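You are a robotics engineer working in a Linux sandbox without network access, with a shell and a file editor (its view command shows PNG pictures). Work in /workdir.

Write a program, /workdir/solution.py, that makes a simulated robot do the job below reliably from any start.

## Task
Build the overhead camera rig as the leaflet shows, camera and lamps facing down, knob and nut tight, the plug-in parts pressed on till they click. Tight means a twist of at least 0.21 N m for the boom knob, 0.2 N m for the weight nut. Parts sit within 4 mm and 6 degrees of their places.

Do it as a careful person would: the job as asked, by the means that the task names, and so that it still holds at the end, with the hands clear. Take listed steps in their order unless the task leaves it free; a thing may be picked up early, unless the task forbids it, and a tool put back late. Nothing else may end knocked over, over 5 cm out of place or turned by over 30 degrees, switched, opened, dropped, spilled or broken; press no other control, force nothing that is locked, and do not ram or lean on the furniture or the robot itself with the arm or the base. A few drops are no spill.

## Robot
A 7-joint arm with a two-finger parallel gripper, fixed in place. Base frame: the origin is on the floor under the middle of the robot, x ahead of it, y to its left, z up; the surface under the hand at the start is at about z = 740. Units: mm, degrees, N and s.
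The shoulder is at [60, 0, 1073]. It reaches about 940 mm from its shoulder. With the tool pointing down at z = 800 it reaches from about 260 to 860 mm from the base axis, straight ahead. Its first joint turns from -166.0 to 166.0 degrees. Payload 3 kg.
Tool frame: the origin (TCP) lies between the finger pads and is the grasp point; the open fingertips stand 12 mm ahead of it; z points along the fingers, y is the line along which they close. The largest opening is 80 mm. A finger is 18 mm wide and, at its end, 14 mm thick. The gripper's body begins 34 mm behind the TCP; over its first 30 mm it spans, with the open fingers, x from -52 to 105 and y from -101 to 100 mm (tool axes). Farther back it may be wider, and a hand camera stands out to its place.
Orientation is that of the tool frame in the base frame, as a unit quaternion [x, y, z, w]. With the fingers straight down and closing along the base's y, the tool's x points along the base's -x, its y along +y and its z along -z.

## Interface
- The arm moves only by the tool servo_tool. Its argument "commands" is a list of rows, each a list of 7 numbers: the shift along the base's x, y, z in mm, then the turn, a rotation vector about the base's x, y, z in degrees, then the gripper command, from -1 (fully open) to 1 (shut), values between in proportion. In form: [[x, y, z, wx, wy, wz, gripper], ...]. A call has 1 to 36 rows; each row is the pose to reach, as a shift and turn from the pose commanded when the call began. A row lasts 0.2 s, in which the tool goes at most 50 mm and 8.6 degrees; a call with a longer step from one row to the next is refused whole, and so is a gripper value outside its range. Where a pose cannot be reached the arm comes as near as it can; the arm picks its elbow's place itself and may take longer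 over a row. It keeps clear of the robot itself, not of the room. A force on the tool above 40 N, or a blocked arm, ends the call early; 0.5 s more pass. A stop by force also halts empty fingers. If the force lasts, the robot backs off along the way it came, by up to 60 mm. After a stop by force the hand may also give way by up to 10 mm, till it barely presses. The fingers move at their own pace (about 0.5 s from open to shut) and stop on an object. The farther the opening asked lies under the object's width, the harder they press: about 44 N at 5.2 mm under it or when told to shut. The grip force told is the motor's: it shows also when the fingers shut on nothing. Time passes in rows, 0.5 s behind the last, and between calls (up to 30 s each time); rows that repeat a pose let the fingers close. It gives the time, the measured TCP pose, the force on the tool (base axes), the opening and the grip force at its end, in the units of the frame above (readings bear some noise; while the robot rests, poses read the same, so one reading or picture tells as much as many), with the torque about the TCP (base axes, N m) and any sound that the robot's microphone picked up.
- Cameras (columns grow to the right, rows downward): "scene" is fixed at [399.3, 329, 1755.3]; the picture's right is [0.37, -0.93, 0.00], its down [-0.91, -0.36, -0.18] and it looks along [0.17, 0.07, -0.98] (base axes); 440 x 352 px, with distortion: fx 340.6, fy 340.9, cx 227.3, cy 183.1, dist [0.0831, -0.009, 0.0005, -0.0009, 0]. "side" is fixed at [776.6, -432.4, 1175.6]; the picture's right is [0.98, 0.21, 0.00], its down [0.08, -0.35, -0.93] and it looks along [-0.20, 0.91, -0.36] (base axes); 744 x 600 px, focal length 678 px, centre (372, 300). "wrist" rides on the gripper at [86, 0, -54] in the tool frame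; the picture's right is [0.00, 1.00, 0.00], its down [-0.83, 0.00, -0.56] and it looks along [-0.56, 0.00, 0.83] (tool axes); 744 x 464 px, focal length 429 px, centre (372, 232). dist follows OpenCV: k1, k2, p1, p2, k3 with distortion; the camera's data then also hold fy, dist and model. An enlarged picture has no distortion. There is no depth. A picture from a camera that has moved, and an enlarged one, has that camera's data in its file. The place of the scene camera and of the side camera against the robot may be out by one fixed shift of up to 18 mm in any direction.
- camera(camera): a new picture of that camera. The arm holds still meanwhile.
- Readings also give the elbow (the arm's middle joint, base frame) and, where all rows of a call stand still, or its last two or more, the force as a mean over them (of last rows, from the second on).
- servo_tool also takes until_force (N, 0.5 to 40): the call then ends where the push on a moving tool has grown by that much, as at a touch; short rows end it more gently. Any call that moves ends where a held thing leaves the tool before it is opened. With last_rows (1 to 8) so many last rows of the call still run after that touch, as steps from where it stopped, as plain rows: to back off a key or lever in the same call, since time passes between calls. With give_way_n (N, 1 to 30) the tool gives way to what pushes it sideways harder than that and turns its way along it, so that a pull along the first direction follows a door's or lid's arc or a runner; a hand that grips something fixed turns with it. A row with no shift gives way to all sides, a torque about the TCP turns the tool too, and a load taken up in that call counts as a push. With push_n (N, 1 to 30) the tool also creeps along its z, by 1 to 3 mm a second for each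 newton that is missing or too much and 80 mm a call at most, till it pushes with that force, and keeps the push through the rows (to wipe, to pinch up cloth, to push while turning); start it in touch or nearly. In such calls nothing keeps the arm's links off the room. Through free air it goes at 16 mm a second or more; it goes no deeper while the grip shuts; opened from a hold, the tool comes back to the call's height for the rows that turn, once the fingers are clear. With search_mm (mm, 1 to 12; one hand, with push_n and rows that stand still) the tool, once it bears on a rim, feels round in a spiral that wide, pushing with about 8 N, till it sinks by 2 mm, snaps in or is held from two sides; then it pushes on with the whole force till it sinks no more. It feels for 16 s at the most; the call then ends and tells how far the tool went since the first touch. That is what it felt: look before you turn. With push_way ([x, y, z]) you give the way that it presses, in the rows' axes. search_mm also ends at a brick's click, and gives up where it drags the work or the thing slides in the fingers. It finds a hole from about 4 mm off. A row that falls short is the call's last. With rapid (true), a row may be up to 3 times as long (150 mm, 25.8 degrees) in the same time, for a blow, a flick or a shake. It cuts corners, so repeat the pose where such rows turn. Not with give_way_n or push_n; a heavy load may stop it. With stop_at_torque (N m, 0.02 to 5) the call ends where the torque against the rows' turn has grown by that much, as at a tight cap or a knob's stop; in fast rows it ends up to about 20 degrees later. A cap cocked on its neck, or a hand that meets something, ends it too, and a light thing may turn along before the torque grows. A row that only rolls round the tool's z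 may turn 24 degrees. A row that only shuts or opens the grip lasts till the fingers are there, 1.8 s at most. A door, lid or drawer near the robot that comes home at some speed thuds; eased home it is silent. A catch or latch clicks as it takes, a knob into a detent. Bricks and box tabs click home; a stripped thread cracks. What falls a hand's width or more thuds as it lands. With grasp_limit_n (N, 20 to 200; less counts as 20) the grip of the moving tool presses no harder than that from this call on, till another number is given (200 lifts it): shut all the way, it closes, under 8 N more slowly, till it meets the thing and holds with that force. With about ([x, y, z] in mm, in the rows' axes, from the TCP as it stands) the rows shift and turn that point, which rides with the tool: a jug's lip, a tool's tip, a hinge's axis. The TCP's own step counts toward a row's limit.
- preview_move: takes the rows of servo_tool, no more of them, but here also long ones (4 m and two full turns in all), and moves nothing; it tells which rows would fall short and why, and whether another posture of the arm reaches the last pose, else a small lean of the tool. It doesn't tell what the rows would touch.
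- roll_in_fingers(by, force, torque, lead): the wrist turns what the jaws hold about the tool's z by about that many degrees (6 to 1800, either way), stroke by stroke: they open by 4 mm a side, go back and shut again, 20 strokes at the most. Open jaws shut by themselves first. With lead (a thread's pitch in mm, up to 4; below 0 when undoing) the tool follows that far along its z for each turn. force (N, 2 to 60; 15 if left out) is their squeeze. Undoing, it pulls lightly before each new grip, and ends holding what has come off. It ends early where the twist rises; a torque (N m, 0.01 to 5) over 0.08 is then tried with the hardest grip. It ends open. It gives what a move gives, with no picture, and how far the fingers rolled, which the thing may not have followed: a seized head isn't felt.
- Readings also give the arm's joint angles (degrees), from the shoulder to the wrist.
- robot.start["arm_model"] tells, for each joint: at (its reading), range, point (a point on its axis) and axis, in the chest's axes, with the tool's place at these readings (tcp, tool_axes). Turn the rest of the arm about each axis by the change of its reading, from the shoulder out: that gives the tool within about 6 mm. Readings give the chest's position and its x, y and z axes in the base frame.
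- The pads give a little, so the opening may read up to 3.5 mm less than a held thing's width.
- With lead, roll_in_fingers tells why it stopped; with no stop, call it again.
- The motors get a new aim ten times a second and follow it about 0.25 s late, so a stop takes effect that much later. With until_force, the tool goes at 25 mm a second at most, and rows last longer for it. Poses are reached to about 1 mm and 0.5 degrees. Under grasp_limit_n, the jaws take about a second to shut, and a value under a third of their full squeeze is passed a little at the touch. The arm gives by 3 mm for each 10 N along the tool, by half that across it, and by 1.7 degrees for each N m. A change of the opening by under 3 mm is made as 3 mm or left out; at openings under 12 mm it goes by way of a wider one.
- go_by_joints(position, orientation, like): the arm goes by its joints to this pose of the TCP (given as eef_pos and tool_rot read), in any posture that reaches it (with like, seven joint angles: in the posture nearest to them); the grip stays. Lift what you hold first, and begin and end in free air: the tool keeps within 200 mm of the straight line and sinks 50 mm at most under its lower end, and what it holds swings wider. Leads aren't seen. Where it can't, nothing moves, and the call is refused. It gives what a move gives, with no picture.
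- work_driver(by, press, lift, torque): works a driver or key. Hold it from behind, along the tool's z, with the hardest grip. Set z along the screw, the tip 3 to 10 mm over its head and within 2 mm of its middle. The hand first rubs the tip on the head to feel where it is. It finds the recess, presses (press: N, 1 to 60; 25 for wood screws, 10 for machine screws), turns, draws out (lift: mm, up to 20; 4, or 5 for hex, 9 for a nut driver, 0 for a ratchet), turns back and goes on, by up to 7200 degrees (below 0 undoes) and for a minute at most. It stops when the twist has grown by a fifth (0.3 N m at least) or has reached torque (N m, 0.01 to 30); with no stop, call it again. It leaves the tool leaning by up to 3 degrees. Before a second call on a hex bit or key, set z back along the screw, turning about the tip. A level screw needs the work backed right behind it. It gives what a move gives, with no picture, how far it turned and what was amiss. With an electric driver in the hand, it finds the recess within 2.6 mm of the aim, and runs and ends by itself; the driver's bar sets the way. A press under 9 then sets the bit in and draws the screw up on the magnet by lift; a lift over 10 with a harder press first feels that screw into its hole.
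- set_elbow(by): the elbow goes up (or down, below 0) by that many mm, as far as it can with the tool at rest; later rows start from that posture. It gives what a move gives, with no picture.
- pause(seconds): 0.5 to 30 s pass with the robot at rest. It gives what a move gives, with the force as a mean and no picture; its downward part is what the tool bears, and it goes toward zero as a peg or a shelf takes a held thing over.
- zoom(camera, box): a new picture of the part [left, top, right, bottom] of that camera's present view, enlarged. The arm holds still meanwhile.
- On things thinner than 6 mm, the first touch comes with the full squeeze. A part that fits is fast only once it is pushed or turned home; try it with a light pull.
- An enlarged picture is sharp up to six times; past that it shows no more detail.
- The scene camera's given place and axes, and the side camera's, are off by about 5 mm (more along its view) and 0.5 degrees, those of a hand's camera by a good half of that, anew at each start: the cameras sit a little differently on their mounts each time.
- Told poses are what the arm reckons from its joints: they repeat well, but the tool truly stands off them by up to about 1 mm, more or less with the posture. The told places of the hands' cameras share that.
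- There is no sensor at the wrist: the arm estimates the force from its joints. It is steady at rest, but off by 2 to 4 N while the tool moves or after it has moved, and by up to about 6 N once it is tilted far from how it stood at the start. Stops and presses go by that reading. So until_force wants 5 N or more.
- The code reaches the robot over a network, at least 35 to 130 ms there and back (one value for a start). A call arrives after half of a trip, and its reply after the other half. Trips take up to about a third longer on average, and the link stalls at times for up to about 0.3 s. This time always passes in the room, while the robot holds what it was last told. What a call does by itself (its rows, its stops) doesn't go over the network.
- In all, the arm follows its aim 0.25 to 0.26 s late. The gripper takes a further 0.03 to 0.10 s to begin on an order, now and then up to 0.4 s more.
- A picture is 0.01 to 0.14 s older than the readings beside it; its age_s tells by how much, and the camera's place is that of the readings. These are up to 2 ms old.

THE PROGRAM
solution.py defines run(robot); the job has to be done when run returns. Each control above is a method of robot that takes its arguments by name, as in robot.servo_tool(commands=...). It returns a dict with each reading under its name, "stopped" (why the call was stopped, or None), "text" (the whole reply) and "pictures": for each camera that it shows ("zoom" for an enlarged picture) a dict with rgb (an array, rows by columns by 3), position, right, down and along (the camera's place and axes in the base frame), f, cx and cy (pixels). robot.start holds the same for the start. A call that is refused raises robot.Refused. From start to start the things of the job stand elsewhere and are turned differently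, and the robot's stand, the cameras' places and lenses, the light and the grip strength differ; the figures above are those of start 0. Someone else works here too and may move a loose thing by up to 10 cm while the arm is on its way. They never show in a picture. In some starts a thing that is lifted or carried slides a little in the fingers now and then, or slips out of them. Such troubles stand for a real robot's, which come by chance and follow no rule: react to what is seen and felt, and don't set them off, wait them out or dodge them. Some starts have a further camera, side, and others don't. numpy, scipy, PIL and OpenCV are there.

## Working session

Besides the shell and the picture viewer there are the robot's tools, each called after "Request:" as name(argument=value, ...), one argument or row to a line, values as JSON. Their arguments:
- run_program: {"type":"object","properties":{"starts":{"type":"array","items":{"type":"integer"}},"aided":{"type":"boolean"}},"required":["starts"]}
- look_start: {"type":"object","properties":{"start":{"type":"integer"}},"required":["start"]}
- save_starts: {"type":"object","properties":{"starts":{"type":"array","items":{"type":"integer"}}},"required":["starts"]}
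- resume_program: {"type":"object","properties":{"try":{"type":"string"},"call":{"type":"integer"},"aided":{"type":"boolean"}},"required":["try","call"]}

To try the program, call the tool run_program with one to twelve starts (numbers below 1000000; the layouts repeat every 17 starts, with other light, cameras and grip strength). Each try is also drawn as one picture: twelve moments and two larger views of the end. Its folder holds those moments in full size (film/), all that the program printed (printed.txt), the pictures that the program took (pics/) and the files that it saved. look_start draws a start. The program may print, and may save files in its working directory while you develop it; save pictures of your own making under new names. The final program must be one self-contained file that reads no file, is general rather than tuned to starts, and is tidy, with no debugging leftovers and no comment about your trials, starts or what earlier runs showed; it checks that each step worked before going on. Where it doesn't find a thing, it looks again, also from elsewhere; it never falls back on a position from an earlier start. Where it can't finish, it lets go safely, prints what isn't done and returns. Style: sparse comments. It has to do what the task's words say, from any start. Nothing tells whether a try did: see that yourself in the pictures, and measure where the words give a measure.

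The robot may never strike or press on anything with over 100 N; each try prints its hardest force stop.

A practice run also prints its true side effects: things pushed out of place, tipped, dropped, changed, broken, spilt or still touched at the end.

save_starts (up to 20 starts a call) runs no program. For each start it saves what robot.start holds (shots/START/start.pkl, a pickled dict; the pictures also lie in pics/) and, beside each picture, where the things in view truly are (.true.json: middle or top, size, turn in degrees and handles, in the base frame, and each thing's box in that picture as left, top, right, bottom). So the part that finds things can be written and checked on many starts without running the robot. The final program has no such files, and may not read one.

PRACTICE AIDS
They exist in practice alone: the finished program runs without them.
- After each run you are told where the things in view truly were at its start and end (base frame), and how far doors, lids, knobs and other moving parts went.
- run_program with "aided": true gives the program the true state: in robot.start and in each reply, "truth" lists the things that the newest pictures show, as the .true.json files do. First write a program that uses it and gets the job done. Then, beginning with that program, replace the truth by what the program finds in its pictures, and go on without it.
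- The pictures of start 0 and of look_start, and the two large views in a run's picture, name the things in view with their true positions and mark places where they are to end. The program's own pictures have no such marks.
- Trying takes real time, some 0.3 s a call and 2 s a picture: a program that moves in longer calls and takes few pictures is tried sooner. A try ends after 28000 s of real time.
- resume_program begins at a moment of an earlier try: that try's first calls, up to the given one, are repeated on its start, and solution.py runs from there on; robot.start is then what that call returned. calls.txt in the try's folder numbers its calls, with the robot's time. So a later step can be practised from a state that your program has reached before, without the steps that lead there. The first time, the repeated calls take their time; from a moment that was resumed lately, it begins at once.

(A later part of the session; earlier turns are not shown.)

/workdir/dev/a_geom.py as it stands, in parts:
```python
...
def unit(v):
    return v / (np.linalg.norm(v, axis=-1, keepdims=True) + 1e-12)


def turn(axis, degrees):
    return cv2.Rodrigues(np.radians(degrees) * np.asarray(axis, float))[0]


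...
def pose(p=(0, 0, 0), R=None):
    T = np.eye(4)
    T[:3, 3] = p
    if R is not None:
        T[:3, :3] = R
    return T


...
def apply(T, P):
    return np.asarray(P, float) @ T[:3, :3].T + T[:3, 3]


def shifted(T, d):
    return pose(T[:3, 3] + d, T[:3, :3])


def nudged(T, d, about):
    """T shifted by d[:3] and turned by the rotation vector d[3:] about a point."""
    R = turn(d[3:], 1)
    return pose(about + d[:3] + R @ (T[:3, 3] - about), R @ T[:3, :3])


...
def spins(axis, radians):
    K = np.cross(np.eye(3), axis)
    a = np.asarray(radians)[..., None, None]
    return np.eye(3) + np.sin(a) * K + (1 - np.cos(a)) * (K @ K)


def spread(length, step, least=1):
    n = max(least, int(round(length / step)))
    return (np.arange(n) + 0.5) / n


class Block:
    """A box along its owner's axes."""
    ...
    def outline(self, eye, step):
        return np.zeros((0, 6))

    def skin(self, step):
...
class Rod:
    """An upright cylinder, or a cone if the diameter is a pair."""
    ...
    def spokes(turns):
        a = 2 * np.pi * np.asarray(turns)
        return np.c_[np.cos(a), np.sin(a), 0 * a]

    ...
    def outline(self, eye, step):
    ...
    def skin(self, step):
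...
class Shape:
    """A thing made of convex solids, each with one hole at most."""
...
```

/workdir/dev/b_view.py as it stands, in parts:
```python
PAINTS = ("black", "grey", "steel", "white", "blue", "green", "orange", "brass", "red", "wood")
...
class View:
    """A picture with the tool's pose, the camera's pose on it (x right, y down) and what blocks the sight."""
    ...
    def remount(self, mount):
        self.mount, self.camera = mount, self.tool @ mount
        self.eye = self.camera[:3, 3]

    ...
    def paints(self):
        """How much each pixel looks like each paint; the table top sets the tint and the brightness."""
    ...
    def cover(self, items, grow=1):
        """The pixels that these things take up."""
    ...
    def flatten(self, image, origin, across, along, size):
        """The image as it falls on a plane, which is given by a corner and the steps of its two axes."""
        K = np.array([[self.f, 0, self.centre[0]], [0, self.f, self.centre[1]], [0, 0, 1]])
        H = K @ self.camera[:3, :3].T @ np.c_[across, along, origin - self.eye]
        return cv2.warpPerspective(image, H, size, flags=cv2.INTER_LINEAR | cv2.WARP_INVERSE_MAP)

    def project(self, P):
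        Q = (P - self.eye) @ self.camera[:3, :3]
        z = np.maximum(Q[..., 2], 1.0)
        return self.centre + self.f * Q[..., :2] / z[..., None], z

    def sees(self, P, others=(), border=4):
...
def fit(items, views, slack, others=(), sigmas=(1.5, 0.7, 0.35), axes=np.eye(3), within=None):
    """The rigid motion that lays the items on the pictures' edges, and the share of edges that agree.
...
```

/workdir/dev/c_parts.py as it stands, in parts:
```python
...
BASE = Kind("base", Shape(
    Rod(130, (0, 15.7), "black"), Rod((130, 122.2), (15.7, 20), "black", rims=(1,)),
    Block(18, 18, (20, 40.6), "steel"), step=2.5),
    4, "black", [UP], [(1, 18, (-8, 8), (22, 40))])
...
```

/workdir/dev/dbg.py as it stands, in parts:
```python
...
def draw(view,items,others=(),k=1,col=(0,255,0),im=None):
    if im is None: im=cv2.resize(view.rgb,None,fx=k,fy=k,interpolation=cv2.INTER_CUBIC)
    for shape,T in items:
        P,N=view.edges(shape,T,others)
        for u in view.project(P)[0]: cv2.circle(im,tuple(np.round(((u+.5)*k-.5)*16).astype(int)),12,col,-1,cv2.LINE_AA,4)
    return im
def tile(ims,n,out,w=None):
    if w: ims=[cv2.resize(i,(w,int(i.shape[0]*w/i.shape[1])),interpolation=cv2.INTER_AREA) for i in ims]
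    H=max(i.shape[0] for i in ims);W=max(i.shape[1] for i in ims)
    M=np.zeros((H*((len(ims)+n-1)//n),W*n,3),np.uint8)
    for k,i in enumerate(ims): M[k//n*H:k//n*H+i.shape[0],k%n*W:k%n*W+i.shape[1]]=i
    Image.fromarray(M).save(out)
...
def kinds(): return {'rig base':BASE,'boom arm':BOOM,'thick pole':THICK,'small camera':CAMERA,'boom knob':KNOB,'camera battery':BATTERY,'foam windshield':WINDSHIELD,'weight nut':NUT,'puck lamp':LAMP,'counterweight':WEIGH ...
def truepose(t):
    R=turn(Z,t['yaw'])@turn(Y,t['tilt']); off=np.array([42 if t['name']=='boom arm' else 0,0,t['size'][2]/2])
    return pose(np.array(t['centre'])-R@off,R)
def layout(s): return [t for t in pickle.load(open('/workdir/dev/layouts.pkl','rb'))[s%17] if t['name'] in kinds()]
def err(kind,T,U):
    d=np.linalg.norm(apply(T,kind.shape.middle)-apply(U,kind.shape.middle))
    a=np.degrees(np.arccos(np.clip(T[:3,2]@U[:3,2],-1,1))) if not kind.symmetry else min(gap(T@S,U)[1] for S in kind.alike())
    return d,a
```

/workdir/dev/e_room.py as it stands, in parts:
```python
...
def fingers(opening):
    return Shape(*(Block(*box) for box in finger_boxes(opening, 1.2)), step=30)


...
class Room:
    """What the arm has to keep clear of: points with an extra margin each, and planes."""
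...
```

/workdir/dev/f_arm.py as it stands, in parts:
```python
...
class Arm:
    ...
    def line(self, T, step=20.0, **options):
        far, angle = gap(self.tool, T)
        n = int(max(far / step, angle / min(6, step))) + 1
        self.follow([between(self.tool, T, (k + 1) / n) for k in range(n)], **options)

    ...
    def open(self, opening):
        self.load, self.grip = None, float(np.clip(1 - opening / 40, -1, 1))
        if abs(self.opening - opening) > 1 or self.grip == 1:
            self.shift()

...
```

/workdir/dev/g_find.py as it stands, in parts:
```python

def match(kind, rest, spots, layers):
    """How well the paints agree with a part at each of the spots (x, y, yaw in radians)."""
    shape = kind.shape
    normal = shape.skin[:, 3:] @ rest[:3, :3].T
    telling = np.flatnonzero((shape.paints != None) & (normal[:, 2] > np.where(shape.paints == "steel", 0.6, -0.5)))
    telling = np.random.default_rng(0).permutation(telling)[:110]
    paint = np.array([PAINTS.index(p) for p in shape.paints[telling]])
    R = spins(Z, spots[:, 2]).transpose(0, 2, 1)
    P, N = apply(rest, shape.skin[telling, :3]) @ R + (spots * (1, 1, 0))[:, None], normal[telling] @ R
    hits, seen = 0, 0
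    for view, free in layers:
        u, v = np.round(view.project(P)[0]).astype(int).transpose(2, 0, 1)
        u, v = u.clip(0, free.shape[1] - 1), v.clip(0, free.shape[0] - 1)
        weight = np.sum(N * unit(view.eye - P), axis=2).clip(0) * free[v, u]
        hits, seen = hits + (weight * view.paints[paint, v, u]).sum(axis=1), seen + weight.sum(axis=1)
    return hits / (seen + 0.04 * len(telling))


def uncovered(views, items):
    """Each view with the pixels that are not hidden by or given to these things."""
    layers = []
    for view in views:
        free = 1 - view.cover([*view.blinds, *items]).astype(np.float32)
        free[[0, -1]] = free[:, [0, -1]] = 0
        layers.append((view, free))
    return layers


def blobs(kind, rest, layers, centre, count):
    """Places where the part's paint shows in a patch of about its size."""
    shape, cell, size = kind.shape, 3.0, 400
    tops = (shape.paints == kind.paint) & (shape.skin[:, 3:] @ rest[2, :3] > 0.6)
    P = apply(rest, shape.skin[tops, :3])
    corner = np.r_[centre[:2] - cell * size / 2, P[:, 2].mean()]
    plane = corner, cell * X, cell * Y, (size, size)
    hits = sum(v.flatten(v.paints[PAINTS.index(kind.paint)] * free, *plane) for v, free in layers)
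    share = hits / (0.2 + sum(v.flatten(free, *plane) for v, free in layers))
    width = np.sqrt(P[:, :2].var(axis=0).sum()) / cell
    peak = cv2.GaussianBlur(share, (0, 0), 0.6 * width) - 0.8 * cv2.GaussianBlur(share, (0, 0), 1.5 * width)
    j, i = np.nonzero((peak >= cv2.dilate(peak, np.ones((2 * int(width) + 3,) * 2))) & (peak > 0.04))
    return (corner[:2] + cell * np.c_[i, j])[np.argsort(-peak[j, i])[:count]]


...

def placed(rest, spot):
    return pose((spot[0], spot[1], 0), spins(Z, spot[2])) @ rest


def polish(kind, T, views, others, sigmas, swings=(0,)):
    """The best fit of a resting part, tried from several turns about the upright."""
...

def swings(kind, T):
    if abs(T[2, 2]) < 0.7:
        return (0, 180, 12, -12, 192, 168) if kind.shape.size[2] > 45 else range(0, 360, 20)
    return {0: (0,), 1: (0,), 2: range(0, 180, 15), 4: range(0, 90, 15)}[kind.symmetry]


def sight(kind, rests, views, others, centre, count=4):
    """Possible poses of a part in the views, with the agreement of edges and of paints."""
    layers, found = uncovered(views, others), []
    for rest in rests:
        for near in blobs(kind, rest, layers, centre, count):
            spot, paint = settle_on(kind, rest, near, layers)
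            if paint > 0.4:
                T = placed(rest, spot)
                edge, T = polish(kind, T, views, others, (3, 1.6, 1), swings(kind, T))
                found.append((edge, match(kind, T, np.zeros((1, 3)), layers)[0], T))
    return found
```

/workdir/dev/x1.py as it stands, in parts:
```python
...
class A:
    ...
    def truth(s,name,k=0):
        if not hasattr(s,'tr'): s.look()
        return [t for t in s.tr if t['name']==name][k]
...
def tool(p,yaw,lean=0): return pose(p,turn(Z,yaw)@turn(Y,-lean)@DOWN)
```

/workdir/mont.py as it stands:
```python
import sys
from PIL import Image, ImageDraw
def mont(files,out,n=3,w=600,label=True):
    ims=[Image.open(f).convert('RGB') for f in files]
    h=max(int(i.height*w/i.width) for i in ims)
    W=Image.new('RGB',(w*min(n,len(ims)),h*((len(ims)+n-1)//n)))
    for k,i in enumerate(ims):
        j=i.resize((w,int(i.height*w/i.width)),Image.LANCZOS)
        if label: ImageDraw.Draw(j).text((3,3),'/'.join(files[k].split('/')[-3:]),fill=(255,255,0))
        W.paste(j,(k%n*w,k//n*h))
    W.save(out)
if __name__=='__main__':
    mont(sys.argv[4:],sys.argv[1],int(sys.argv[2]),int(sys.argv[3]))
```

Request:
run_program(
  starts=[34,35,36,37,38,39],
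  aided=true,
)

```text
start 34: the program ran to its end; ended at 51 s after 34 calls; force stops 0; side effects: none; picture: runs/018_start34/film.png
truly, at the start (base frame, mm): rig base middle [610.0, 363.0, 761.0], turned -45.0 degrees; boom arm middle [815.0, 332.0, 768.0], turned -47.0 degrees; counterweight middle [401.0, 604.0, 745.0], turned -43.0 degrees; counterweight middle [596.0, 619.0, 745.0], turned -94.0 degrees; counterweight middle [702.0, 201.0, 745.0], turned -93.0 degrees; small camera middle [683.0, 458.0, 761.0], turned 56.0 degrees; puck lamp middle [410.0, 464.0, 755.0], turned -26.0 degrees; puck lamp middle [442.0, 530.0, 755.0], turned -100.0 degrees; thick pole middle [555.0, 556.0, 753.0], turned 142.0 degrees; thin pole middle [516.0, 488.0, 796.0], turned -12.0 degrees; boom knob middle [803.0, 169.0, 749.0], turned 68.0 degrees; weight nut middle [399.0, 327.0, 748.0], turned -81.0 degrees; camera battery middle [493.0, 228.0, 749.0], turned -137.0 degrees; plug-in microphone middle [474.0, 290.0, 750.0], turned -137.0 degrees; foam windshield middle [612.0, 190.0, 755.0], turned -76.0 degrees
truly, at the end (base frame, mm): rig base middle [610.0, 363.0, 761.0], turned -45.0 degrees; boom arm middle [815.0, 332.0, 768.0], turned -47.0 degrees; counterweight middle [401.0, 604.0, 745.0], turned -43.0 degrees; counterweight middle [596.0, 619.0, 745.0], turned -94.0 degrees; counterweight middle [702.0, 201.0, 745.0], turned -93.0 degrees; small camera middle [683.0, 458.0, 761.0], turned 56.0 degrees; puck lamp middle [410.0, 464.0, 755.0], turned -26.0 degrees; puck lamp middle [442.0, 530.0, 755.0], turned -100.0 degrees; thick pole middle [555.0, 556.0, 753.0], turned 142.0 degrees; thin pole middle [516.0, 488.0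, 796.0], turned -12.0 degrees; boom knob middle [803.0, 169.0, 749.0], turned 68.0 degrees; weight nut middle [399.0, 327.0, 748.0], turned -81.0 degrees; camera battery middle [493.0, 228.0, 749.0], turned -137.0 degrees; plug-in microphone middle [474.0, 290.0, 750.0], turned -137.0 degrees; foam windshield middle [612.0, 190.0, 755.0], turned -76.0 degrees; leaflet middle [834.0, 597.0, 882.0], turned -43.0 degrees
[(0, 34), (0, 19), (0, 3), (0, 7), (0, 16), (0, 5), 'skip', (0, 28), (0, 17), (0, 3)] 0.0

start 35: the program ran to its end; ended at 27 s after 23 calls; force stops 0; side effects: none; picture: runs/018_start35/film.png
truly, at the start (base frame, mm): rig base middle [646.0, 520.0, 761.0], turned 152.0 degrees; boom arm middle [822.0, 324.0, 768.0], turned -44.0 degrees; counterweight middle [432.0, 587.0, 745.0], turned -31.0 degrees; counterweight middle [448.0, 473.0, 745.0], turned -50.0 degrees; counterweight middle [374.0, 450.0, 745.0], turned -141.0 degrees; small camera middle [502.0, 247.0, 761.0], turned -83.0 degrees; puck lamp middle [382.0, 543.0, 755.0], turned -32.0 degrees; puck lamp middle [582.0, 647.0, 755.0], turned 13.0 degrees; thick pole middle [348.0, 351.0, 753.0], turned -34.0 degrees; thin pole middle [499.0, 565.0, 796.0], turned -51.0 degrees; boom knob middle [762.0, 174.0, 749.0], turned 107.0 degrees; weight nut middle [687.0, 184.0, 748.0], turned -127.0 degrees; camera battery middle [535.0, 333.0, 749.0], turned 133.0 degrees; plug-in microphone middle [659.0, 63.0, 750.0], turned -88.0 degrees; foam windshield middle [797.0, 131.0, 755.0], turned -125.0 degrees
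truly, at the end (base frame, mm): rig base middle [646.0, 520.0, 761.0], turned 152.0 degrees; boom arm middle [822.0, 324.0, 768.0], turned -44.0 degrees; counterweight middle [432.0, 587.0, 745.0], turned -31.0 degrees; counterweight middle [448.0, 473.0, 745.0], turned -50.0 degrees; counterweight middle [374.0, 450.0, 745.0], turned -141.0 degrees; small camera middle [502.0, 247.0, 761.0], turned -83.0 degrees; puck lamp middle [382.0, 543.0, 755.0], turned -32.0 degrees; puck lamp middle [582.0, 647.0, 755.0], turned 13.0 degrees; thick pole middle [348.0, 351.0, 753.0], turned -34.0 degrees; thin pole middle [499.0, 565.0, 796.0], turned -51.0 degrees; boom knob middle [762.0, 174.0, 749.0], turned 107.0 degrees; weight nut middle [687.0, 184.0, 748.0], turned -127.0 degrees; camera battery middle [535.0, 333.0, 749.0], turned 133.0 degrees; plug-in microphone middle [659.0, 63.0, 750.0], turned -88.0 degrees; foam windshield middle [797.0, 131.0, 755.0], turned -125.0 degrees; leaflet middle [838.0, 594.0, 882.0], turned -44.0 degrees
[(0, 1), (0, 18), (0, 3), (0, 6), (0, 16), 'skip', 'skip', (0, 15), 'skip', 'skip'] 0.0

start 36: the program ran to its end; ended at 52 s after 36 calls; force stops 0; side effects: none; picture: runs/018_start36/film.png
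truly, at the start (base frame, mm): rig base middle [638.0, -125.0, 761.0], turned -90.0 degrees; boom arm middle [758.0, -252.0, 768.0], turned -90.0 degrees; counterweight middle [622.0, -336.0, 745.0], turned 76.0 degrees; counterweight middle [702.0, -3.0, 745.0], turned 15.0 degrees; counterweight middle [783.0, 28.0, 745.0], turned -11.0 degrees; small camera middle [410.0, -385.0, 761.0], turned -18.0 degrees; puck lamp middle [605.0, -12.0, 755.0], turned 35.0 degrees; puck lamp middle [537.0, 163.0, 755.0], turned 64.0 degrees; thick pole middle [532.0, -73.0, 753.0], turned 83.0 degrees; thin pole middle [868.0, 105.0, 796.0], turned -92.0 degrees; boom knob middle [677.0, 109.0, 749.0], turned -116.0 degrees; weight nut middle [545.0, 57.0, 748.0], turned 34.0 degrees; camera battery middle [804.0, -82.0, 749.0], turned 123.0 degrees; plug-in microphone middle [561.0, -271.0, 750.0], turned 14.0 degrees; foam windshield middle [514.0, -409.0, 755.0], turned 153.0 degrees
truly, at the end (base frame, mm): rig base middle [638.0, -125.0, 761.0], turned -90.0 degrees; boom arm middle [758.0, -252.0, 768.0], turned -90.0 degrees; counterweight middle [622.0, -336.0, 745.0], turned 76.0 degrees; counterweight middle [702.0, -3.0, 745.0], turned 15.0 degrees; counterweight middle [783.0, 28.0, 745.0], turned -11.0 degrees; small camera middle [410.0, -385.0, 761.0], turned -18.0 degrees; puck lamp middle [605.0, -12.0, 755.0], turned 35.0 degrees; puck lamp middle [537.0, 163.0, 755.0], turned 64.0 degrees; thick pole middle [532.0, -73.0, 753.0], turned 83.0 degrees; thin pole middle [868.0, 105.0, 796.0], turned -92.0 degrees; boom knob middle [677.0, 109.0, 749.0], turned -116.0 degrees; weight nut middle [545.0, 57.0, 748.0], turned 34.0 degrees; camera battery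 middle [804.0, -82.0, 749.0], turned 123.0 degrees; plug-in microphone middle [561.0, -271.0, 750.0], turned 14.0 degrees; foam windshield middle [514.0, -409.0, 755.0], turned 153.0 degrees; leaflet middle [947.0, -143.0, 882.0], turned -89.0 degrees
[(0, 46), (0, 17), (0, 0), (0, 10), (0, 20), (0, 10), (0, 18), (1, 3), (0, 3), (0, 3)] 0.0

start 37: the program ran to its end; ended at 49 s after 36 calls; force stops 0; side effects: none; picture: runs/018_start37/film.png
truly, at the start (base frame, mm): rig base middle [626.0, -246.0, 761.0], turned -91.0 degrees; boom arm middle [769.0, -401.0, 768.0], turned -95.0 degrees; counterweight middle [603.0, -93.0, 745.0], turned 91.0 degrees; counterweight middle [735.0, -71.0, 745.0], turned 127.0 degrees; counterweight middle [571.0, 20.0, 745.0], turned -162.0 degrees; small camera middle [519.0, -104.0, 761.0], turned -7.0 degrees; puck lamp middle [622.0, 99.0, 755.0], turned 118.0 degrees; puck lamp middle [691.0, 48.0, 755.0], turned 97.0 degrees; thick pole middle [760.0, -161.0, 753.0], turned 177.0 degrees; thin pole middle [804.0, 0.0, 796.0], turned -124.0 degrees; boom knob middle [513.0, -483.0, 749.0], turned 175.0 degrees; weight nut middle [590.0, -37.0, 748.0], turned -160.0 degrees; camera battery middle [585.0, -389.0, 749.0], turned 13.0 degrees; plug-in microphone middle [453.0, -289.0, 750.0], turned -168.0 degrees; foam windshield middle [605.0, -532.0, 755.0], turned 61.0 degrees
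truly, at the end (base frame, mm): rig base middle [626.0, -246.0, 761.0], turned -91.0 degrees; boom arm middle [769.0, -401.0, 768.0], turned -95.0 degrees; counterweight middle [603.0, -93.0, 745.0], turned 91.0 degrees; counterweight middle [735.0, -71.0, 745.0], turned 127.0 degrees; counterweight middle [571.0, 20.0, 745.0], turned -162.0 degrees; small camera middle [519.0, -104.0, 761.0], turned -7.0 degrees; puck lamp middle [622.0, 99.0, 755.0], turned 118.0 degrees; puck lamp middle [691.0, 48.0, 755.0], turned 97.0 degrees; thick pole middle [760.0, -161.0, 753.0], turned 177.0 degrees; thin pole middle [804.0, 0.0, 796.0], turned -124.0 degrees; boom knob middle [513.0, -483.0, 749.0], turned 175.0 degrees; weight nut middle [590.0, -37.0, 748.0], turned -160.0 degrees; camera battery middle [585.0, -389.0, 749.0], turned 13.0 degrees; plug-in microphone middle [453.0, -289.0, 750.0], turned -168.0 degrees; foam windshield middle [605.0, -532.0, 755.0], turned 61.0 degrees; leaflet middle [965.0, -223.0, 882.0], turned -88.0 degrees
[(0, 32), (0, 18), (0, 2), (0, 9), (0, 19), (0, 8), (0, 16), (0, 7), (0, 2), (0, 4)] 0.0

start 38: the program ran to its end; ended at 54 s after 36 calls; force stops 0; side effects: none; picture: runs/018_start38/film.png
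truly, at the start (base frame, mm): rig base middle [626.0, -127.0, 761.0], turned -91.0 degrees; boom arm middle [766.0, -260.0, 768.0], turned -91.0 degrees; counterweight middle [462.0, -72.0, 745.0], turned 123.0 degrees; counterweight middle [454.0, 23.0, 745.0], turned -17.0 degrees; counterweight middle [610.0, 7.0, 745.0], turned -135.0 degrees; small camera middle [670.0, -476.0, 761.0], turned 96.0 degrees; puck lamp middle [536.0, 62.0, 755.0], turned -100.0 degrees; puck lamp middle [699.0, 125.0, 755.0], turned -5.0 degrees; thick pole middle [414.0, 126.0, 753.0], turned -44.0 degrees; thin pole middle [619.0, 130.0, 796.0], turned -63.0 degrees; boom knob middle [493.0, -142.0, 749.0], turned 93.0 degrees; weight nut middle [777.0, -49.0, 748.0], turned -4.0 degrees; camera battery middle [589.0, -246.0, 749.0], turned 80.0 degrees; plug-in microphone middle [559.0, -392.0, 750.0], turned 135.0 degrees; foam windshield middle [834.0, -425.0, 755.0], turned -26.0 degrees
truly, at the end (base frame, mm): rig base middle [626.0, -127.0, 761.0], turned -91.0 degrees; boom arm middle [766.0, -260.0, 768.0], turned -91.0 degrees; counterweight middle [462.0, -72.0, 745.0], turned 123.0 degrees; counterweight middle [454.0, 23.0, 745.0], turned -17.0 degrees; counterweight middle [610.0, 7.0, 745.0], turned -135.0 degrees; small camera middle [670.0, -476.0, 761.0], turned 96.0 degrees; puck lamp middle [536.0, 62.0, 755.0], turned -100.0 degrees; puck lamp middle [699.0, 125.0, 755.0], turned -5.0 degrees; thick pole middle [414.0, 126.0, 753.0], turned -44.0 degrees; thin pole middle [619.0, 130.0, 796.0], turned -63.0 degrees; boom knob middle [493.0, -142.0, 749.0], turned 93.0 degrees; weight nut middle [777.0, -49.0, 748.0], turned -4.0 degrees; camera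 battery middle [589.0, -246.0, 749.0], turned 80.0 degrees; plug-in microphone middle [559.0, -392.0, 750.0], turned 135.0 degrees; foam windshield middle [834.0, -425.0, 755.0], turned -26.0 degrees; leaflet middle [960.0, -110.0, 882.0], turned -89.0 degrees
[(0, 33), (0, 17), (0, 1), (0, 9), (0, 19), (0, 6), (0, 14), (2, 3), (0, 3), (0, 3)] 0.0

start 39: the program ran to its end; ended at 32 s after 27 calls; force stops 0; side effects: none; picture: runs/018_start39/film.png
truly, at the start (base frame, mm): rig base middle [765.0, -23.0, 761.0], turned -68.0 degrees; boom arm middle [755.0, -262.0, 768.0], turned -90.0 degrees; counterweight middle [618.0, 19.0, 745.0], turned -132.0 degrees; counterweight middle [364.0, 44.0, 745.0], turned 17.0 degrees; counterweight middle [553.0, 98.0, 745.0], turned 92.0 degrees; small camera middle [584.0, -72.0, 761.0], turned 129.0 degrees; puck lamp middle [712.0, 179.0, 755.0], turned -27.0 degrees; puck lamp middle [835.0, 138.0, 755.0], turned -173.0 degrees; thick pole middle [530.0, 219.0, 753.0], turned -163.0 degrees; thin pole middle [705.0, 117.0, 796.0], turned -69.0 degrees; boom knob middle [541.0, -234.0, 749.0], turned 119.0 degrees; weight nut middle [640.0, 108.0, 748.0], turned 91.0 degrees; camera battery middle [516.0, -374.0, 749.0], turned -178.0 degrees; plug-in microphone middle [460.0, -83.0, 750.0], turned 51.0 degrees; foam windshield middle [662.0, -491.0, 755.0], turned -147.0 degrees
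truly, at the end (base frame, mm): rig base middle [765.0, -23.0, 761.0], turned -68.0 degrees; boom arm middle [755.0, -262.0, 768.0], turned -90.0 degrees; counterweight middle [618.0, 19.0, 745.0], turned -132.0 degrees; counterweight middle [364.0, 44.0, 745.0], turned 17.0 degrees; counterweight middle [553.0, 98.0, 745.0], turned 92.0 degrees; small camera middle [584.0, -72.0, 761.0], turned 129.0 degrees; puck lamp middle [712.0, 179.0, 755.0], turned -27.0 degrees; puck lamp middle [835.0, 138.0, 755.0], turned -173.0 degrees; thick pole middle [530.0, 219.0, 753.0], turned -163.0 degrees; thin pole middle [705.0, 117.0, 796.0], turned -69.0 degrees; boom knob middle [541.0, -234.0, 749.0], turned 119.0 degrees; weight nut middle [640.0, 108.0, 748.0], turned 91.0 degrees; camera battery middle [516.0, -374.0, 749.0], turned -178.0 degrees; plug-in microphone middle [460.0, -83.0, 750.0], turned 51.0 degrees; foam windshield middle [662.0, -491.0, 755.0], turned -147.0 degrees; leaflet middle [949.0, -123.0, 882.0], turned -90.0 degrees
[(0, 12), (0, 18), (0, 1), (0, 9), (0, 19), 'skip', 'skip', (0, 15), 'skip', (0, 1)] 0.0
```

```bash
cd /workdir && d=runs/018_start36; python3 mont.py /tmp/m.png 3 500 $d/sv0.png $d/sv1.png $d/sv2.png $d/sv3.png $d/sv4.png $d/cal0.png; python3 - <<'E'
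import pickle
a,b=pickle.load(open('/workdir/runs/018_start36/truth.pkl','rb')); print([t for t in b if t['name']=='leaflet'])
E
```

```text
[]
```

View /tmp/m.png

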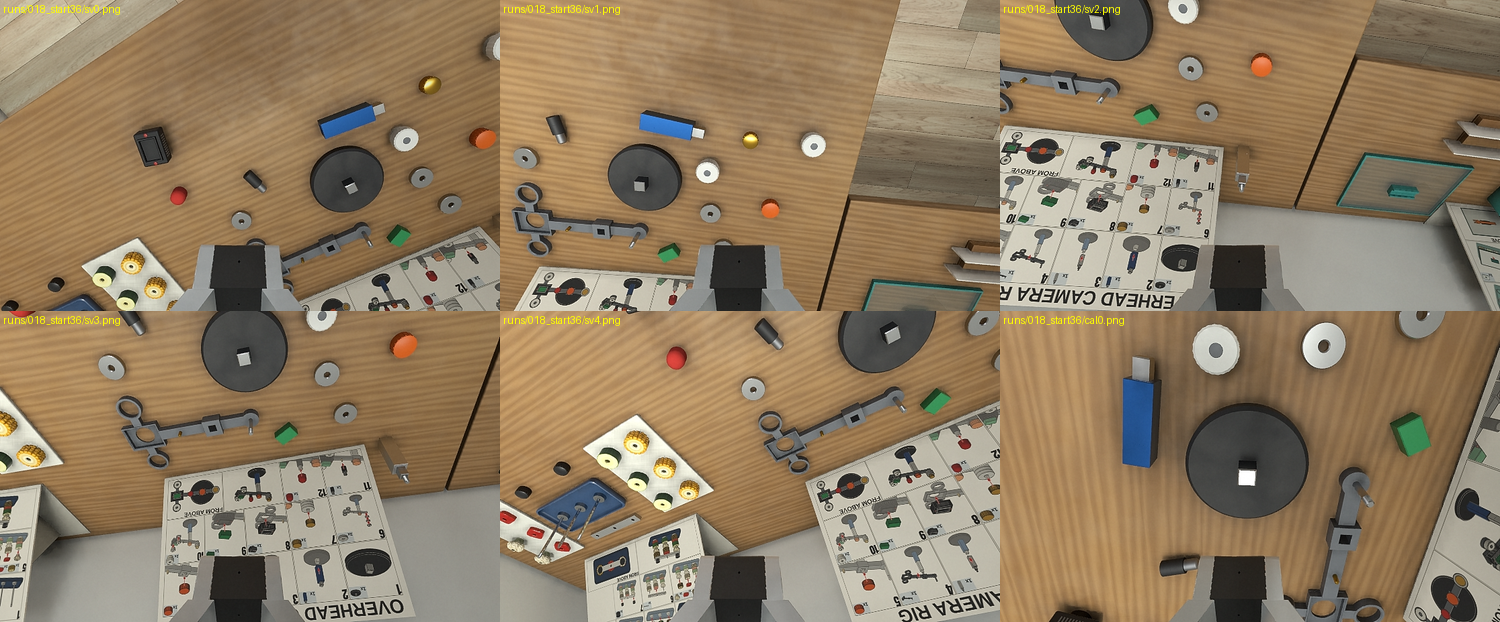

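```bash
cd /workdir/dev && cat > h_map.py <<'E'


def landmarks(views):
    """Points in the room that are recognised in two of the views."""
    sift, seen, points = cv2.SIFT_create(contrastThreshold=0.02), [], [np.zeros((0, 3))]
    for view in views:
        keys, looks = sift.detectAndCompute(view.rgb[..., 1].copy(), 1 - view.cover(view.blinds, 4))
        if len(keys) > 2:
            rays = np.c_[(np.array([key.pt for key in keys]) - view.centre) / view.f, np.ones(len(keys))]
            seen.append((view.eye, unit(rays @ view.camera[:3, :3].T), looks))
    for (eye, rays, looks), (eye2, rays2, looks2) in itertools.combinations(seen, 2):
        pairs = cv2.BFMatcher().knnMatch(looks, looks2, 2)
        pairs = np.array([(m.queryIdx, m.trainIdx) for m, n in pairs if m.distance < 0.8 * n.distance], int)
        a, b = rays[pairs.reshape(-1, 2)[:, 0]], rays2[pairs.reshape(-1, 2)[:, 1]]
        n = np.cross(a, b)
        wide = np.linalg.norm(n, axis=1) + 1e-9
        far = np.sum(np.cross(eye2 - eye, b) * n, axis=1) / wide ** 2
        good = (np.abs(n @ (eye2 - eye)) < 3 * wide) & (wide > 0.12) & (far > 150) & (far < 900)
        points.append((eye + far[:, None] * a)[good])
    return np.vstack(points)


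def find_leaflet(views, table):
    """The pose of the leaflet's foot (x along it, y to its back), its width and its slant."""
    P, rng, best = landmarks(views), np.random.default_rng(0), []
    P = P[(P[:, 2] > table + 15) & (P[:, 2] < table + 330)]
    for a, b, c in P[rng.integers(len(P), size=(600, 3))] if len(P) > 30 else ():
        normal = unit(np.cross(b - a, c - a))
        on = P[np.abs((P - a) @ normal) < 5]
        if 0.1 < abs(normal[2]) < 0.5 and len(on) > len(best):
            best = on
    if len(best) < 30:
        return None
    middle = np.median(best, axis=0)
    best = best[np.linalg.norm(best - middle, axis=1) < 280]
    normal = np.linalg.svd(best - best.mean(axis=0), full_matrices=False)[2][2]
    back = unit(-normal * np.sign(normal[2]) * (1, 1, 0))
    along, slant = np.cross(back, Z), np.arcsin(abs(normal[2]))
    up = np.cos(slant) * Z + np.sin(slant) * back
    foot = best.mean(axis=0) - up * (best[:, 2].mean() - table) / up[2]
    strip = foot - 400 * along + 8 * up, 2 * along, 4 * up, (400, 6)
    layers = uncovered(views, [])
    wood = sum(view.flatten(view.paints[-1] * free, *strip) for view, free in layers).sum(axis=0)
    wood /= 1 + sum(view.flatten(free, *strip) for view, free in layers).sum(axis=0)
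    spots = (best - foot) @ along
    ends = []
    for side, end in zip((-1, 1), np.percentile(spots, (1, 99))):
        beyond = np.arange(end, end + 90 * side, 2 * side).clip(-398, 398)
        ends.append(beyond[np.argmax(np.r_[wood[(beyond[:-1] / 2 + 200).astype(int)] > 0.5, True])])
    return pose(foot + np.mean(ends) * along, np.c_[along, back, Z]), ends[1] - ends[0], np.degrees(slant)


class Bench:
    """The table top, what is bare of it, and the fixed things on it."""

    CELL, SIZE = 5.0, 320

    def __init__(self, height, centre):
        self.height, self.centre, self.boards, self.walls, self.bulk = height, centre, [], [], []
        self.corner = np.r_[centre[:2] - self.CELL * self.SIZE / 2, 0]
        self.bare = self.clutter = np.zeros((self.SIZE,) * 2, bool)

    def add_leaflet(self, foot, width, slant):
        board = Shape(Block(width, (0, 6), (0, 305)), step=8), foot @ pose(R=turn(X, -slant))
        stand = Shape(Block(width, (10, 95), (0, 20)), step=8), foot
        back = foot[:3, 1]
        self.boards, self.walls = [board, stand], [[*-back, back @ foot[:3, 3] + 95]]
        self.bulk = [np.c_[apply(T, shape.cloud), np.full(len(shape.cloud), 6)] for shape, T in self.boards]

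    def chart(self, views, things):
        """Mark where the views show bare wood, and where something else that is not one of the things."""
        plane = self.corner + self.height * Z, self.CELL * X, self.CELL * Y, (self.SIZE,) * 2
        layers = uncovered(views, [*things, *self.boards])
        seen = np.array([view.flatten(cv2.erode(free, np.ones((5, 5))), *plane) > 0.99 for view, free in layers])
        wood = np.array([view.flatten(view.paints[-1], *plane) > 0.3 for view in views]) & seen
        self.bare = wood.sum(axis=0) > 0.6 * seen.sum(axis=0)
        clutter = (seen.any(axis=0) & ~wood.any(axis=0)).astype(np.uint8)
        self.clutter = cv2.morphologyEx(clutter, cv2.MORPH_OPEN, np.ones((4, 4))) > 0
        for thing in things:
            self.claim(*thing)

    def cells(self, mask):
        return self.corner + self.CELL * np.argwhere(mask)[:, ::-1] @ np.eye(2, 3) + self.height * Z

    def claim(self, shape, T):
        """The table round a known part is no clutter."""
        tree = cKDTree(apply(T, shape.cloud)[:, :2])
        far = tree.query(self.cells(np.ones_like(self.bare))[:, :2], distance_upper_bound=40)[0]
        self.clutter = self.clutter & (far.reshape(self.bare.shape) > 30)
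        self.bare = self.bare | (far.reshape(self.bare.shape) < 12)

    def room(self, things):
        rim = self.clutter & (cv2.erode(self.clutter.astype(np.uint8), np.ones((3, 3))) == 0)
        rim[::3, ::3] = self.clutter[::3, ::3]
        P = self.cells(rim)
        clutter = [np.c_[P + height * Z, np.zeros(len(P))] for height in (12, 32)]
        return Room(things, self.bulk + clutter, [[0, 0, 1, -self.height], *self.walls])

    def free_spots(self, things, radius):
        """Places with bare table all round, and their distances from the things."""
        inland = cv2.distanceTransform(cv2.medianBlur(self.bare.astype(np.uint8), 3), cv2.DIST_L2, 5) * self.CELL
        grid = np.zeros_like(self.bare)
        grid[::4, ::4] = True
        P = self.cells(grid & (inland > radius))
        cloud = np.vstack([apply(T, shape.cloud) for shape, T in (*things, *self.boards)])
        return P, cKDTree(cloud[:, :2]).query(P[:, :2])[0]


def calibrated(mount, base, views, table):
    """The camera's pose on the hand that brings the sightings of the base together."""
    rows, misses = [np.diag(1 / np.array([2, 2, 2, 0.25, 0.25, 0.25, 20, 20, 0.3]))], [np.zeros(9)]
    misses[0][8] = (table - base[2, 3]) / 0.3
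    middle = apply(base, 20 * Z)
    for view in views:
        D, score = fit([(BASE.shape, base)], [view], (5, 5, 5, 0.01, 0.01, 2), sigmas=(4, 2, 1, 0.6))
        if score > 0.4 and view.sees(apply(base, BASE.shape.corners)).mean() > 0.9:
            R, ray = view.tool[:3, :3], middle - view.eye
            weight = (np.eye(3) - 0.6 * np.outer(unit(ray), unit(ray))) * 600 / np.linalg.norm(ray)
            rows.append(weight @ np.c_[-R, np.radians(np.cross(ray, R.T).T), np.eye(3)])
            misses.append(weight @ (apply(D, middle) - middle))
    x = np.linalg.lstsq(np.vstack(rows), np.concatenate(misses), rcond=None)[0]
    log("calibration", len(rows), x, (np.vstack(rows) @ x - np.concatenate(misses))[9:].std())  # DEV
    return nudged(mount, x[:6], mount[:3, 3])
E
cat > env.py <<'E'
import os,sys
os.environ['OMP_NUM_THREADS']='1'
import glob
for f in sorted(glob.glob('/workdir/dev/[a-k]_*.py')): exec(open(f).read())
exec(open('/workdir/dev/dbg.py').read())
cv2.setNumThreads(1)
log=print
def lv(name):
    p=pickle.load(open(name+'.pkl','rb')); p['rgb']=np.array(Image.open(name+'.png').convert('RGB'))
    v=View(p,p['tool'],p['mount'],[(fingers(round(p['opening'])),p['tool'])]); v.p=p; return v
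E
cat > t9.py <<'E'
exec(open('/workdir/dev/env.py').read())
ims=[]
for s in map(int,sys.argv[1:]):
    d=glob.glob(f'/workdir/runs/01[89]_start{s}')[0]
    V=[lv(f'{d}/sv{k}') for k in range(5)]; t0=time.time()
    foot,w,sl=find_leaflet(V[2:],740)
    print(s,'leaflet',foot[:3,3],np.degrees(np.arctan2(foot[1,0],foot[0,0])).round(1),round(w),round(sl,1),f'{time.time()-t0:.1f}s')
    L=layout(s); b=truepose([t for t in L if t['name']=='rig base'][0])
    C=[lv(f[:-4]) for f in sorted(glob.glob(d+'/cal*.png'))]
    _,b2=polish(BASE,b,V,[],(3,1.6,1),range(0,90,15)); print(err(BASE,b2,b))
    m=calibrated(V[0].mount,b2,V+C,740)
    for v in V+C: v.remount(m)
    m=calibrated(V[0].mount,b2,V+C,740)
    B=Bench(740,b[:3,3]); B.add_leaflet(foot,w,sl); th=[(kinds()[t['name']].shape,truepose(t)) for t in L]; B.chart(V,th)
    ims.append(draw(V[3],B.boards[:1]+th)); M=np.dstack([B.clutter*255,B.bare*160,B.bare*0]).astype(np.uint8)[::-1]; ims.append(cv2.resize(M,(744,744),interpolation=0)[140:604])
tile(ims,4,'/tmp/m.png',460)
E
python3 t9.py 34 35 36 37 38 39
```

```text
34 leaflet [780.45 538.43 740.  ] -42.7 427 21.7 0.6s
(np.float64(2.071559259720419), np.float64(0.8717099519433925))
calibration 10 [-0.33 -1.36  0.12  0.19  0.07 -0.24  0.45 -1.4  -0.1 ] 0.29857091798844315
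calibration 10 [-0.09 -0.12 -0.07  0.    0.02 -0.05  0.45 -1.39 -0.11] 0.27190177248076214
35 leaflet [779.25 536.26 740.  ] -43.4 424 22.7 0.4s
(np.float64(2.871302251966412), np.float64(2.727178815612443))
calibration 6 [-0.6  -0.23  0.86  0.04 -0.15  0.02  2.12  0.82 -0.53] 0.30561886829139145
calibration 6 [-0.03 -0.19  0.44 -0.   -0.04 -0.    2.37  0.79 -0.54] 0.2579161786572456
36 leaflet [ 869.62 -150.25  740.  ] -88.7 427 21.8 0.5s
(np.float64(3.4081737797236396), np.float64(0.3799131964045648))
calibration 8 [ 1.31  3.08  0.52 -0.02  0.14 -0.18 -1.89  3.99 -0.03] 0.32029669755297774
calibration 8 [ 0.05  0.27 -0.12  0.06  0.01 -0.03 -1.9   4.05 -0.04] 0.2991645618504308
37 leaflet [ 869.21 -219.08  740.  ] -88.6 431 23.2 0.6s
(np.float64(5.285626516732594), np.float64(5.893138263459399))
calibration 9 [-1.93 -0.65  2.94 -0.07 -0.28 -0.16  3.47 -1.05 -0.77] 0.3935866169577895
calibration 9 [ 0.07 -0.18  0.58 -0.01 -0.06 -0.03  3.51 -1.05 -0.82] 0.31269345677629523
38 leaflet [ 884.13 -108.5   740.  ] -88.8 428 21.8 0.5s
(np.float64(4.386293202562648), np.float64(1.2832180147762255))
calibration 8 [ 1.51  0.28  0.21  0.08  0.16  0.08 -3.2  -0.4   0.2 ] 0.384208897485787
calibration 8 [ 0.05  0.15 -0.15  0.02  0.01  0.02 -3.22 -0.41  0.21] 0.3945822679029839
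39 leaflet [ 867.79 -123.45  740.  ] -90.0 423 22.0 0.5s
(np.float64(1.665184650922439), np.float64(3.727345870439025))
calibration 8 [-0.67  0.33 -0.5   0.03 -0.03 -0.08  1.07  0.46 -0.07] 0.29103629335204817
calibration 8 [-0.24  0.33 -0.06  0.01  0.01 -0.03  1.29  0.81 -0.06] 0.2732045385481936
```

View /tmp/m.png

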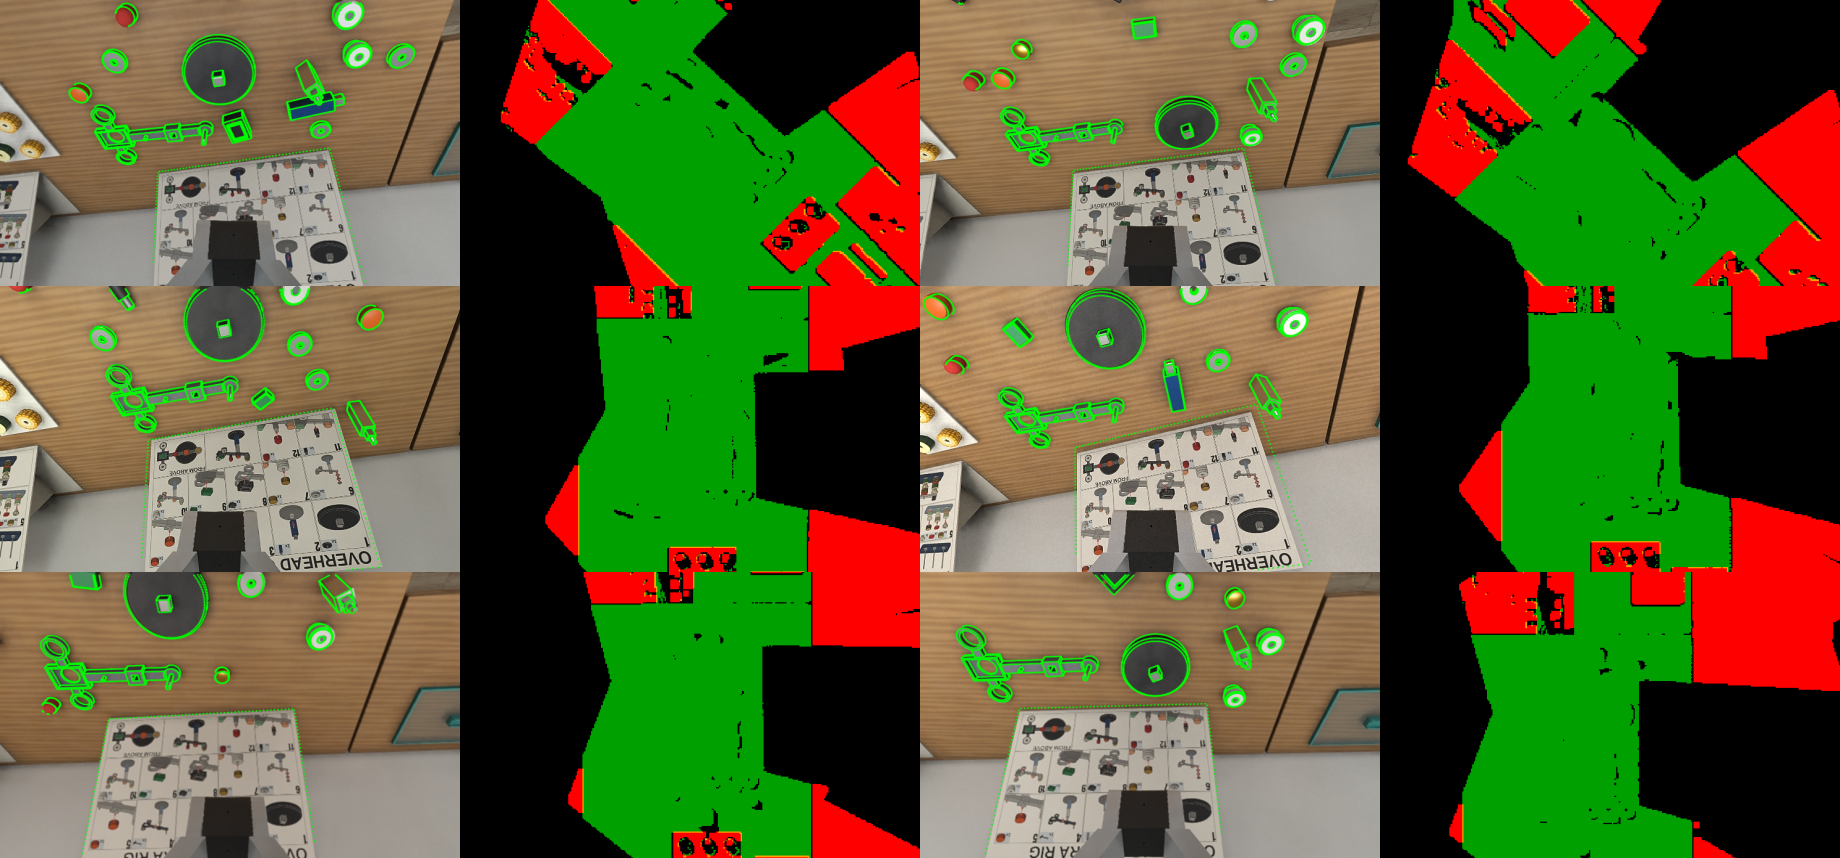

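```bash
cd /workdir/dev && sed -i 's/back @ foot\[:3, 3\] + 95/back @ foot[:3, 3] + 125/' h_map.py && python3 - <<'E'
s=open('g_find.py').read()
a=s.index('def blobs'); b=s.index('def placed')
s=s[:a]+'''def seeds(kind, rest, layers, centre, count):
    """Spots (x, y, yaw in radians) where the part's paint shows in a patch of its outline."""
    shape, cell, size = kind.shape, 3.0, 400
    P = apply(rest, shape.skin[(shape.paints == kind.paint) & (shape.skin[:, 3:] @ rest[2, :3] > 0.6), :3])
    if len(P) < 4:
        P = apply(rest, shape.skin[shape.paints == kind.paint, :3])
    corner = np.r_[centre[:2] - cell * size / 2, np.median(P[:, 2])]
    plane = corner, cell * X, cell * Y, (size, size)
    hits = sum(v.flatten(v.paints[PAINTS.index(kind.paint)] * free, *plane) for v, free in layers)
    share = hits / (0.2 + sum(v.flatten(free, *plane) for v, free in layers))
    half, scores = int(shape.radius / cell) + 8, []
    oblong = kind.symmetry == 1 or abs(rest[2, 2]) < 0.7
    yaws = np.radians(np.arange(0, 360, 3 if kind.symmetry == 1 else 15) if oblong else [0])
    for yaw in yaws:
        patch = np.zeros((2 * half + 1,) * 2, np.float32)
        i, j = np.round((P @ spins(Z, yaw).T)[:, :2] / cell).astype(int).T + half
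        patch[j, i] = 1
        patch = cv2.morphologyEx(patch, cv2.MORPH_CLOSE, np.ones((3, 3)))
        ring = cv2.dilate(patch, np.ones((11, 11))) - cv2.dilate(patch, np.ones((3, 3)))
        scores.append(cv2.filter2D(share, -1, patch / patch.sum() - 0.8 * ring / ring.sum()))
    peak, best = np.max(scores, axis=0), np.argmax(scores, axis=0)
    j, i = np.nonzero((peak >= cv2.dilate(peak, np.ones((11, 11)))) & (peak > 0.08))
    return np.c_[corner[:2] + cell * np.c_[i, j], yaws[best[j, i]]][np.argsort(-peak[j, i])[:count]]


'''+s[b:]
a=s.index('def swings')
s=s[:a]+'''def swings(kind, T):
    if kind.symmetry == 1:
        return (0,)
    if abs(T[2, 2]) < 0.7:
        return (0, 180, 12, -12, 192, 168) if kind.shape.size[2] > 45 else range(0, 360, 20)
    return range(0, 360 // kind.symmetry, 15) if kind.symmetry else (0,)


def on_wood(kind, T, layers):
    """The share of bare wood in a ring round a part."""
    middle = apply(T, kind.shape.middle)
    reach = np.linalg.norm((apply(T, kind.shape.corners) - middle)[:, :2], axis=1).max() + 9
    P = middle * (1, 1, 0) + reach * Rod.spokes(spread(1, 0.025)) + Z * apply(T, kind.shape.corners)[:, 2].min()
    wood, seen = 0, 1
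    for view, free in layers:
        u, v = np.round(view.project(P)[0]).astype(int).clip(0, np.array(free.shape[::-1]) - 1).T
        weight = free[v, u] * (1 - view.cover([(kind.shape, T)]))[v, u]
        wood, seen = wood + (weight * view.paints[-1, v, u]).sum(), seen + weight.sum()
    return wood / seen


def sight(kind, rests, views, others, centre, count=4):
    """Possible poses of a part in the views, each after a mark for how well edges and paints agree."""
    layers, found = uncovered(views, others), []
    for rest in rests:
        for spot in seeds(kind, rest, layers, centre, count):
            T = placed(rest, spot)
            if match(kind, T, layers) > 0.25 and on_wood(kind, T, layers) > 0.3:
                edge, T = polish(kind, T, views, others, (3, 1.6, 1), swings(kind, T))
                found.append((edge, match(kind, T, layers), on_wood(kind, T, layers), T))
    return found
'''
a=s.index('def match'); b=s.index('def uncovered')
s=s[:a]+'''def match(kind, T, layers):
    """How well the paints agree with a part at a pose."""
    shape = kind.shape
    P, N = apply(T, shape.skin[:, :3]), shape.skin[:, 3:] @ T[:3, :3].T
    telling = shape.paints.astype(bool) & (N[:, 2] > np.where(shape.paints == "steel", 0.6, -0.5))
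    P, N, paint = P[telling], N[telling], [PAINTS.index(p) for p in shape.paints[telling]]
    hits, seen = 0, 0.03 * len(P)
    for view, free in layers:
        u, v = np.round(view.project(P)[0]).astype(int).clip(0, np.array(free.shape[::-1]) - 1).T
        weight = np.sum(N * unit(view.eye - P), axis=1).clip(0) * free[v, u]
        hits, seen = hits + weight @ view.paints[paint, v, u], seen + weight.sum()
    return hits / seen


'''+s[b:]
open('g_find.py','w').write(s)
E
cat > t8.py <<'E'
exec(open('/workdir/dev/env.py').read())
for s in map(int,sys.argv[1:]):
    d=glob.glob(f'/workdir/runs/01[89]_start{s}')[0]
    views=[lv(f'{d}/sv{k}') for k in range(5)]
    L=layout(s); c=np.mean([t['centre'] for t in L],axis=0); line=[]; t0=time.time()
    B=Bench(740,c); B.add_leaflet(*find_leaflet(views[2:],740)); others=list(B.boards)
    for name,kind in kinds().items():
        tr=[truepose(t) for t in L if t['name']==name]
        f=sight(kind,[shifted(kind.rests[0],740*Z)],views,others,c,3+len(tr))
        good=[];bad=[]
        for e,p,w,T in f:
            d,a=min(err(kind,T,U) for U in tr)
            (good if d<10 else bad).append(f'{e*100:.0f}/{p*100:.0f}'+(f'/w{w*100:.0f}' if w<.7 else '')+(f'!{d:.0f},{a:.0f}' if d<10 and (d>6 or a>6) else ''))
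            if d<10: others.append((kind.shape,T))
        line.append(f"{kind.name[:5]} {' '.join(good)}{' MISS' if len(good)<len(tr) else ''}"+(f" ({' '.join(bad)})" if bad else ''))
    print(s,f'{time.time()-t0:.0f}s','|'.join(line))
E
(python3 t8.py 34 35 36 & python3 t8.py 37 38 39; wait)
```

```text
37 7s base 53/85 (30/25)|boom 53/90!7,0 (28/50 30/61 24/51/w58)|thick 51/71!7,0 (45/66)|camer 66/75 (25/41/w41)|boom  62/79!6,0|batte 52/83!6,1|winds  MISS (43/62)|weigh 54/67|lamp 53/86 59/84 (43/69 41/63 39/53)|count 54/98 49/99 62/95 (27/81 28/80/w61 27/98/w49)|micro 71/77|thin  53/87!6,0 (33/60 29/59)
38 6s base 75/86|boom 65/91 (24/48 23/51 21/48/w67)|thick 66/83|camer 47/74 (38/22/w40 33/24/w31)|boom  80/71|batte 68/83|winds  MISS (33/57)|weigh 69/82|lamp 62/88 63/91 (31/84 33/75 28/83)|count 76/99 77/98 77/98 (27/84 29/76/w59 17/93)|micro 72/83 (31/17/w51)|thin  66/98 (22/80 34/69)
39 6s base 71/88|boom 66/91 (26/48 25/51 23/46/w65)|thick 78/70 (65/64)|camer 65/77 (27/16)|boom  85/80|batte 73/81|winds  MISS (42/59)|weigh 78/81|lamp 65/86 67/86 (53/88 38/73 38/70)|count 79/99 77/98 86/98 (27/84 16/93 31/74/w59)|micro 79/89|thin  67/98 (23/70 27/70 35/71)
34 8s base 53/87 (27/32 25/28)|boom 48/89 (26/68 25/59 22/45)|thick 55/57 (33/36/w58 31/28/w63)|camer 49/81 (21/26/w62)|boom  67/80|batte 66/79|winds 56/87|weigh 64/77|lamp 53/91 52/87 (33/55 29/45 30/56)|count 64/98 56/98 54/97 (39/57 24/92/w59 26/86)|micro 62/83 (32/26 33/50 39/28/w47)|thin  47/96 (25/53)
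35 6s base 70/89 (35/36)|boom 68/92 (30/51 30/43 27/52)|thick 86/76 (40/25/w48 28/24/w47)|camer 71/78|boom  85/83|batte 75/84|winds  MISS (41/65)|weigh 81/82|lamp 64/88 68/85 (40/70 34/61 31/49)|count 77/99 75/98 77/99 (34/91 29/85 32/74/w62)|micro 80/83 (34/23 57/60)|thin  71/96 (26/50 35/64/w61)
36 6s base 77/85 (26/36/w33)|boom 70/92 (27/57 27/50 22/51/w66)|thick 81/75 (68/68)|camer 70/73|boom  80/82|batte 73/85|winds 89/88|weigh 80/80|lamp 66/90 67/83 (33/55 34/64 34/47)|count 75/99 76/99 75/98 (27/81 31/74/w59 23/97/w54)|micro 78/83 (62/65)|thin  65/86 (29/61 27/56/w67)
```

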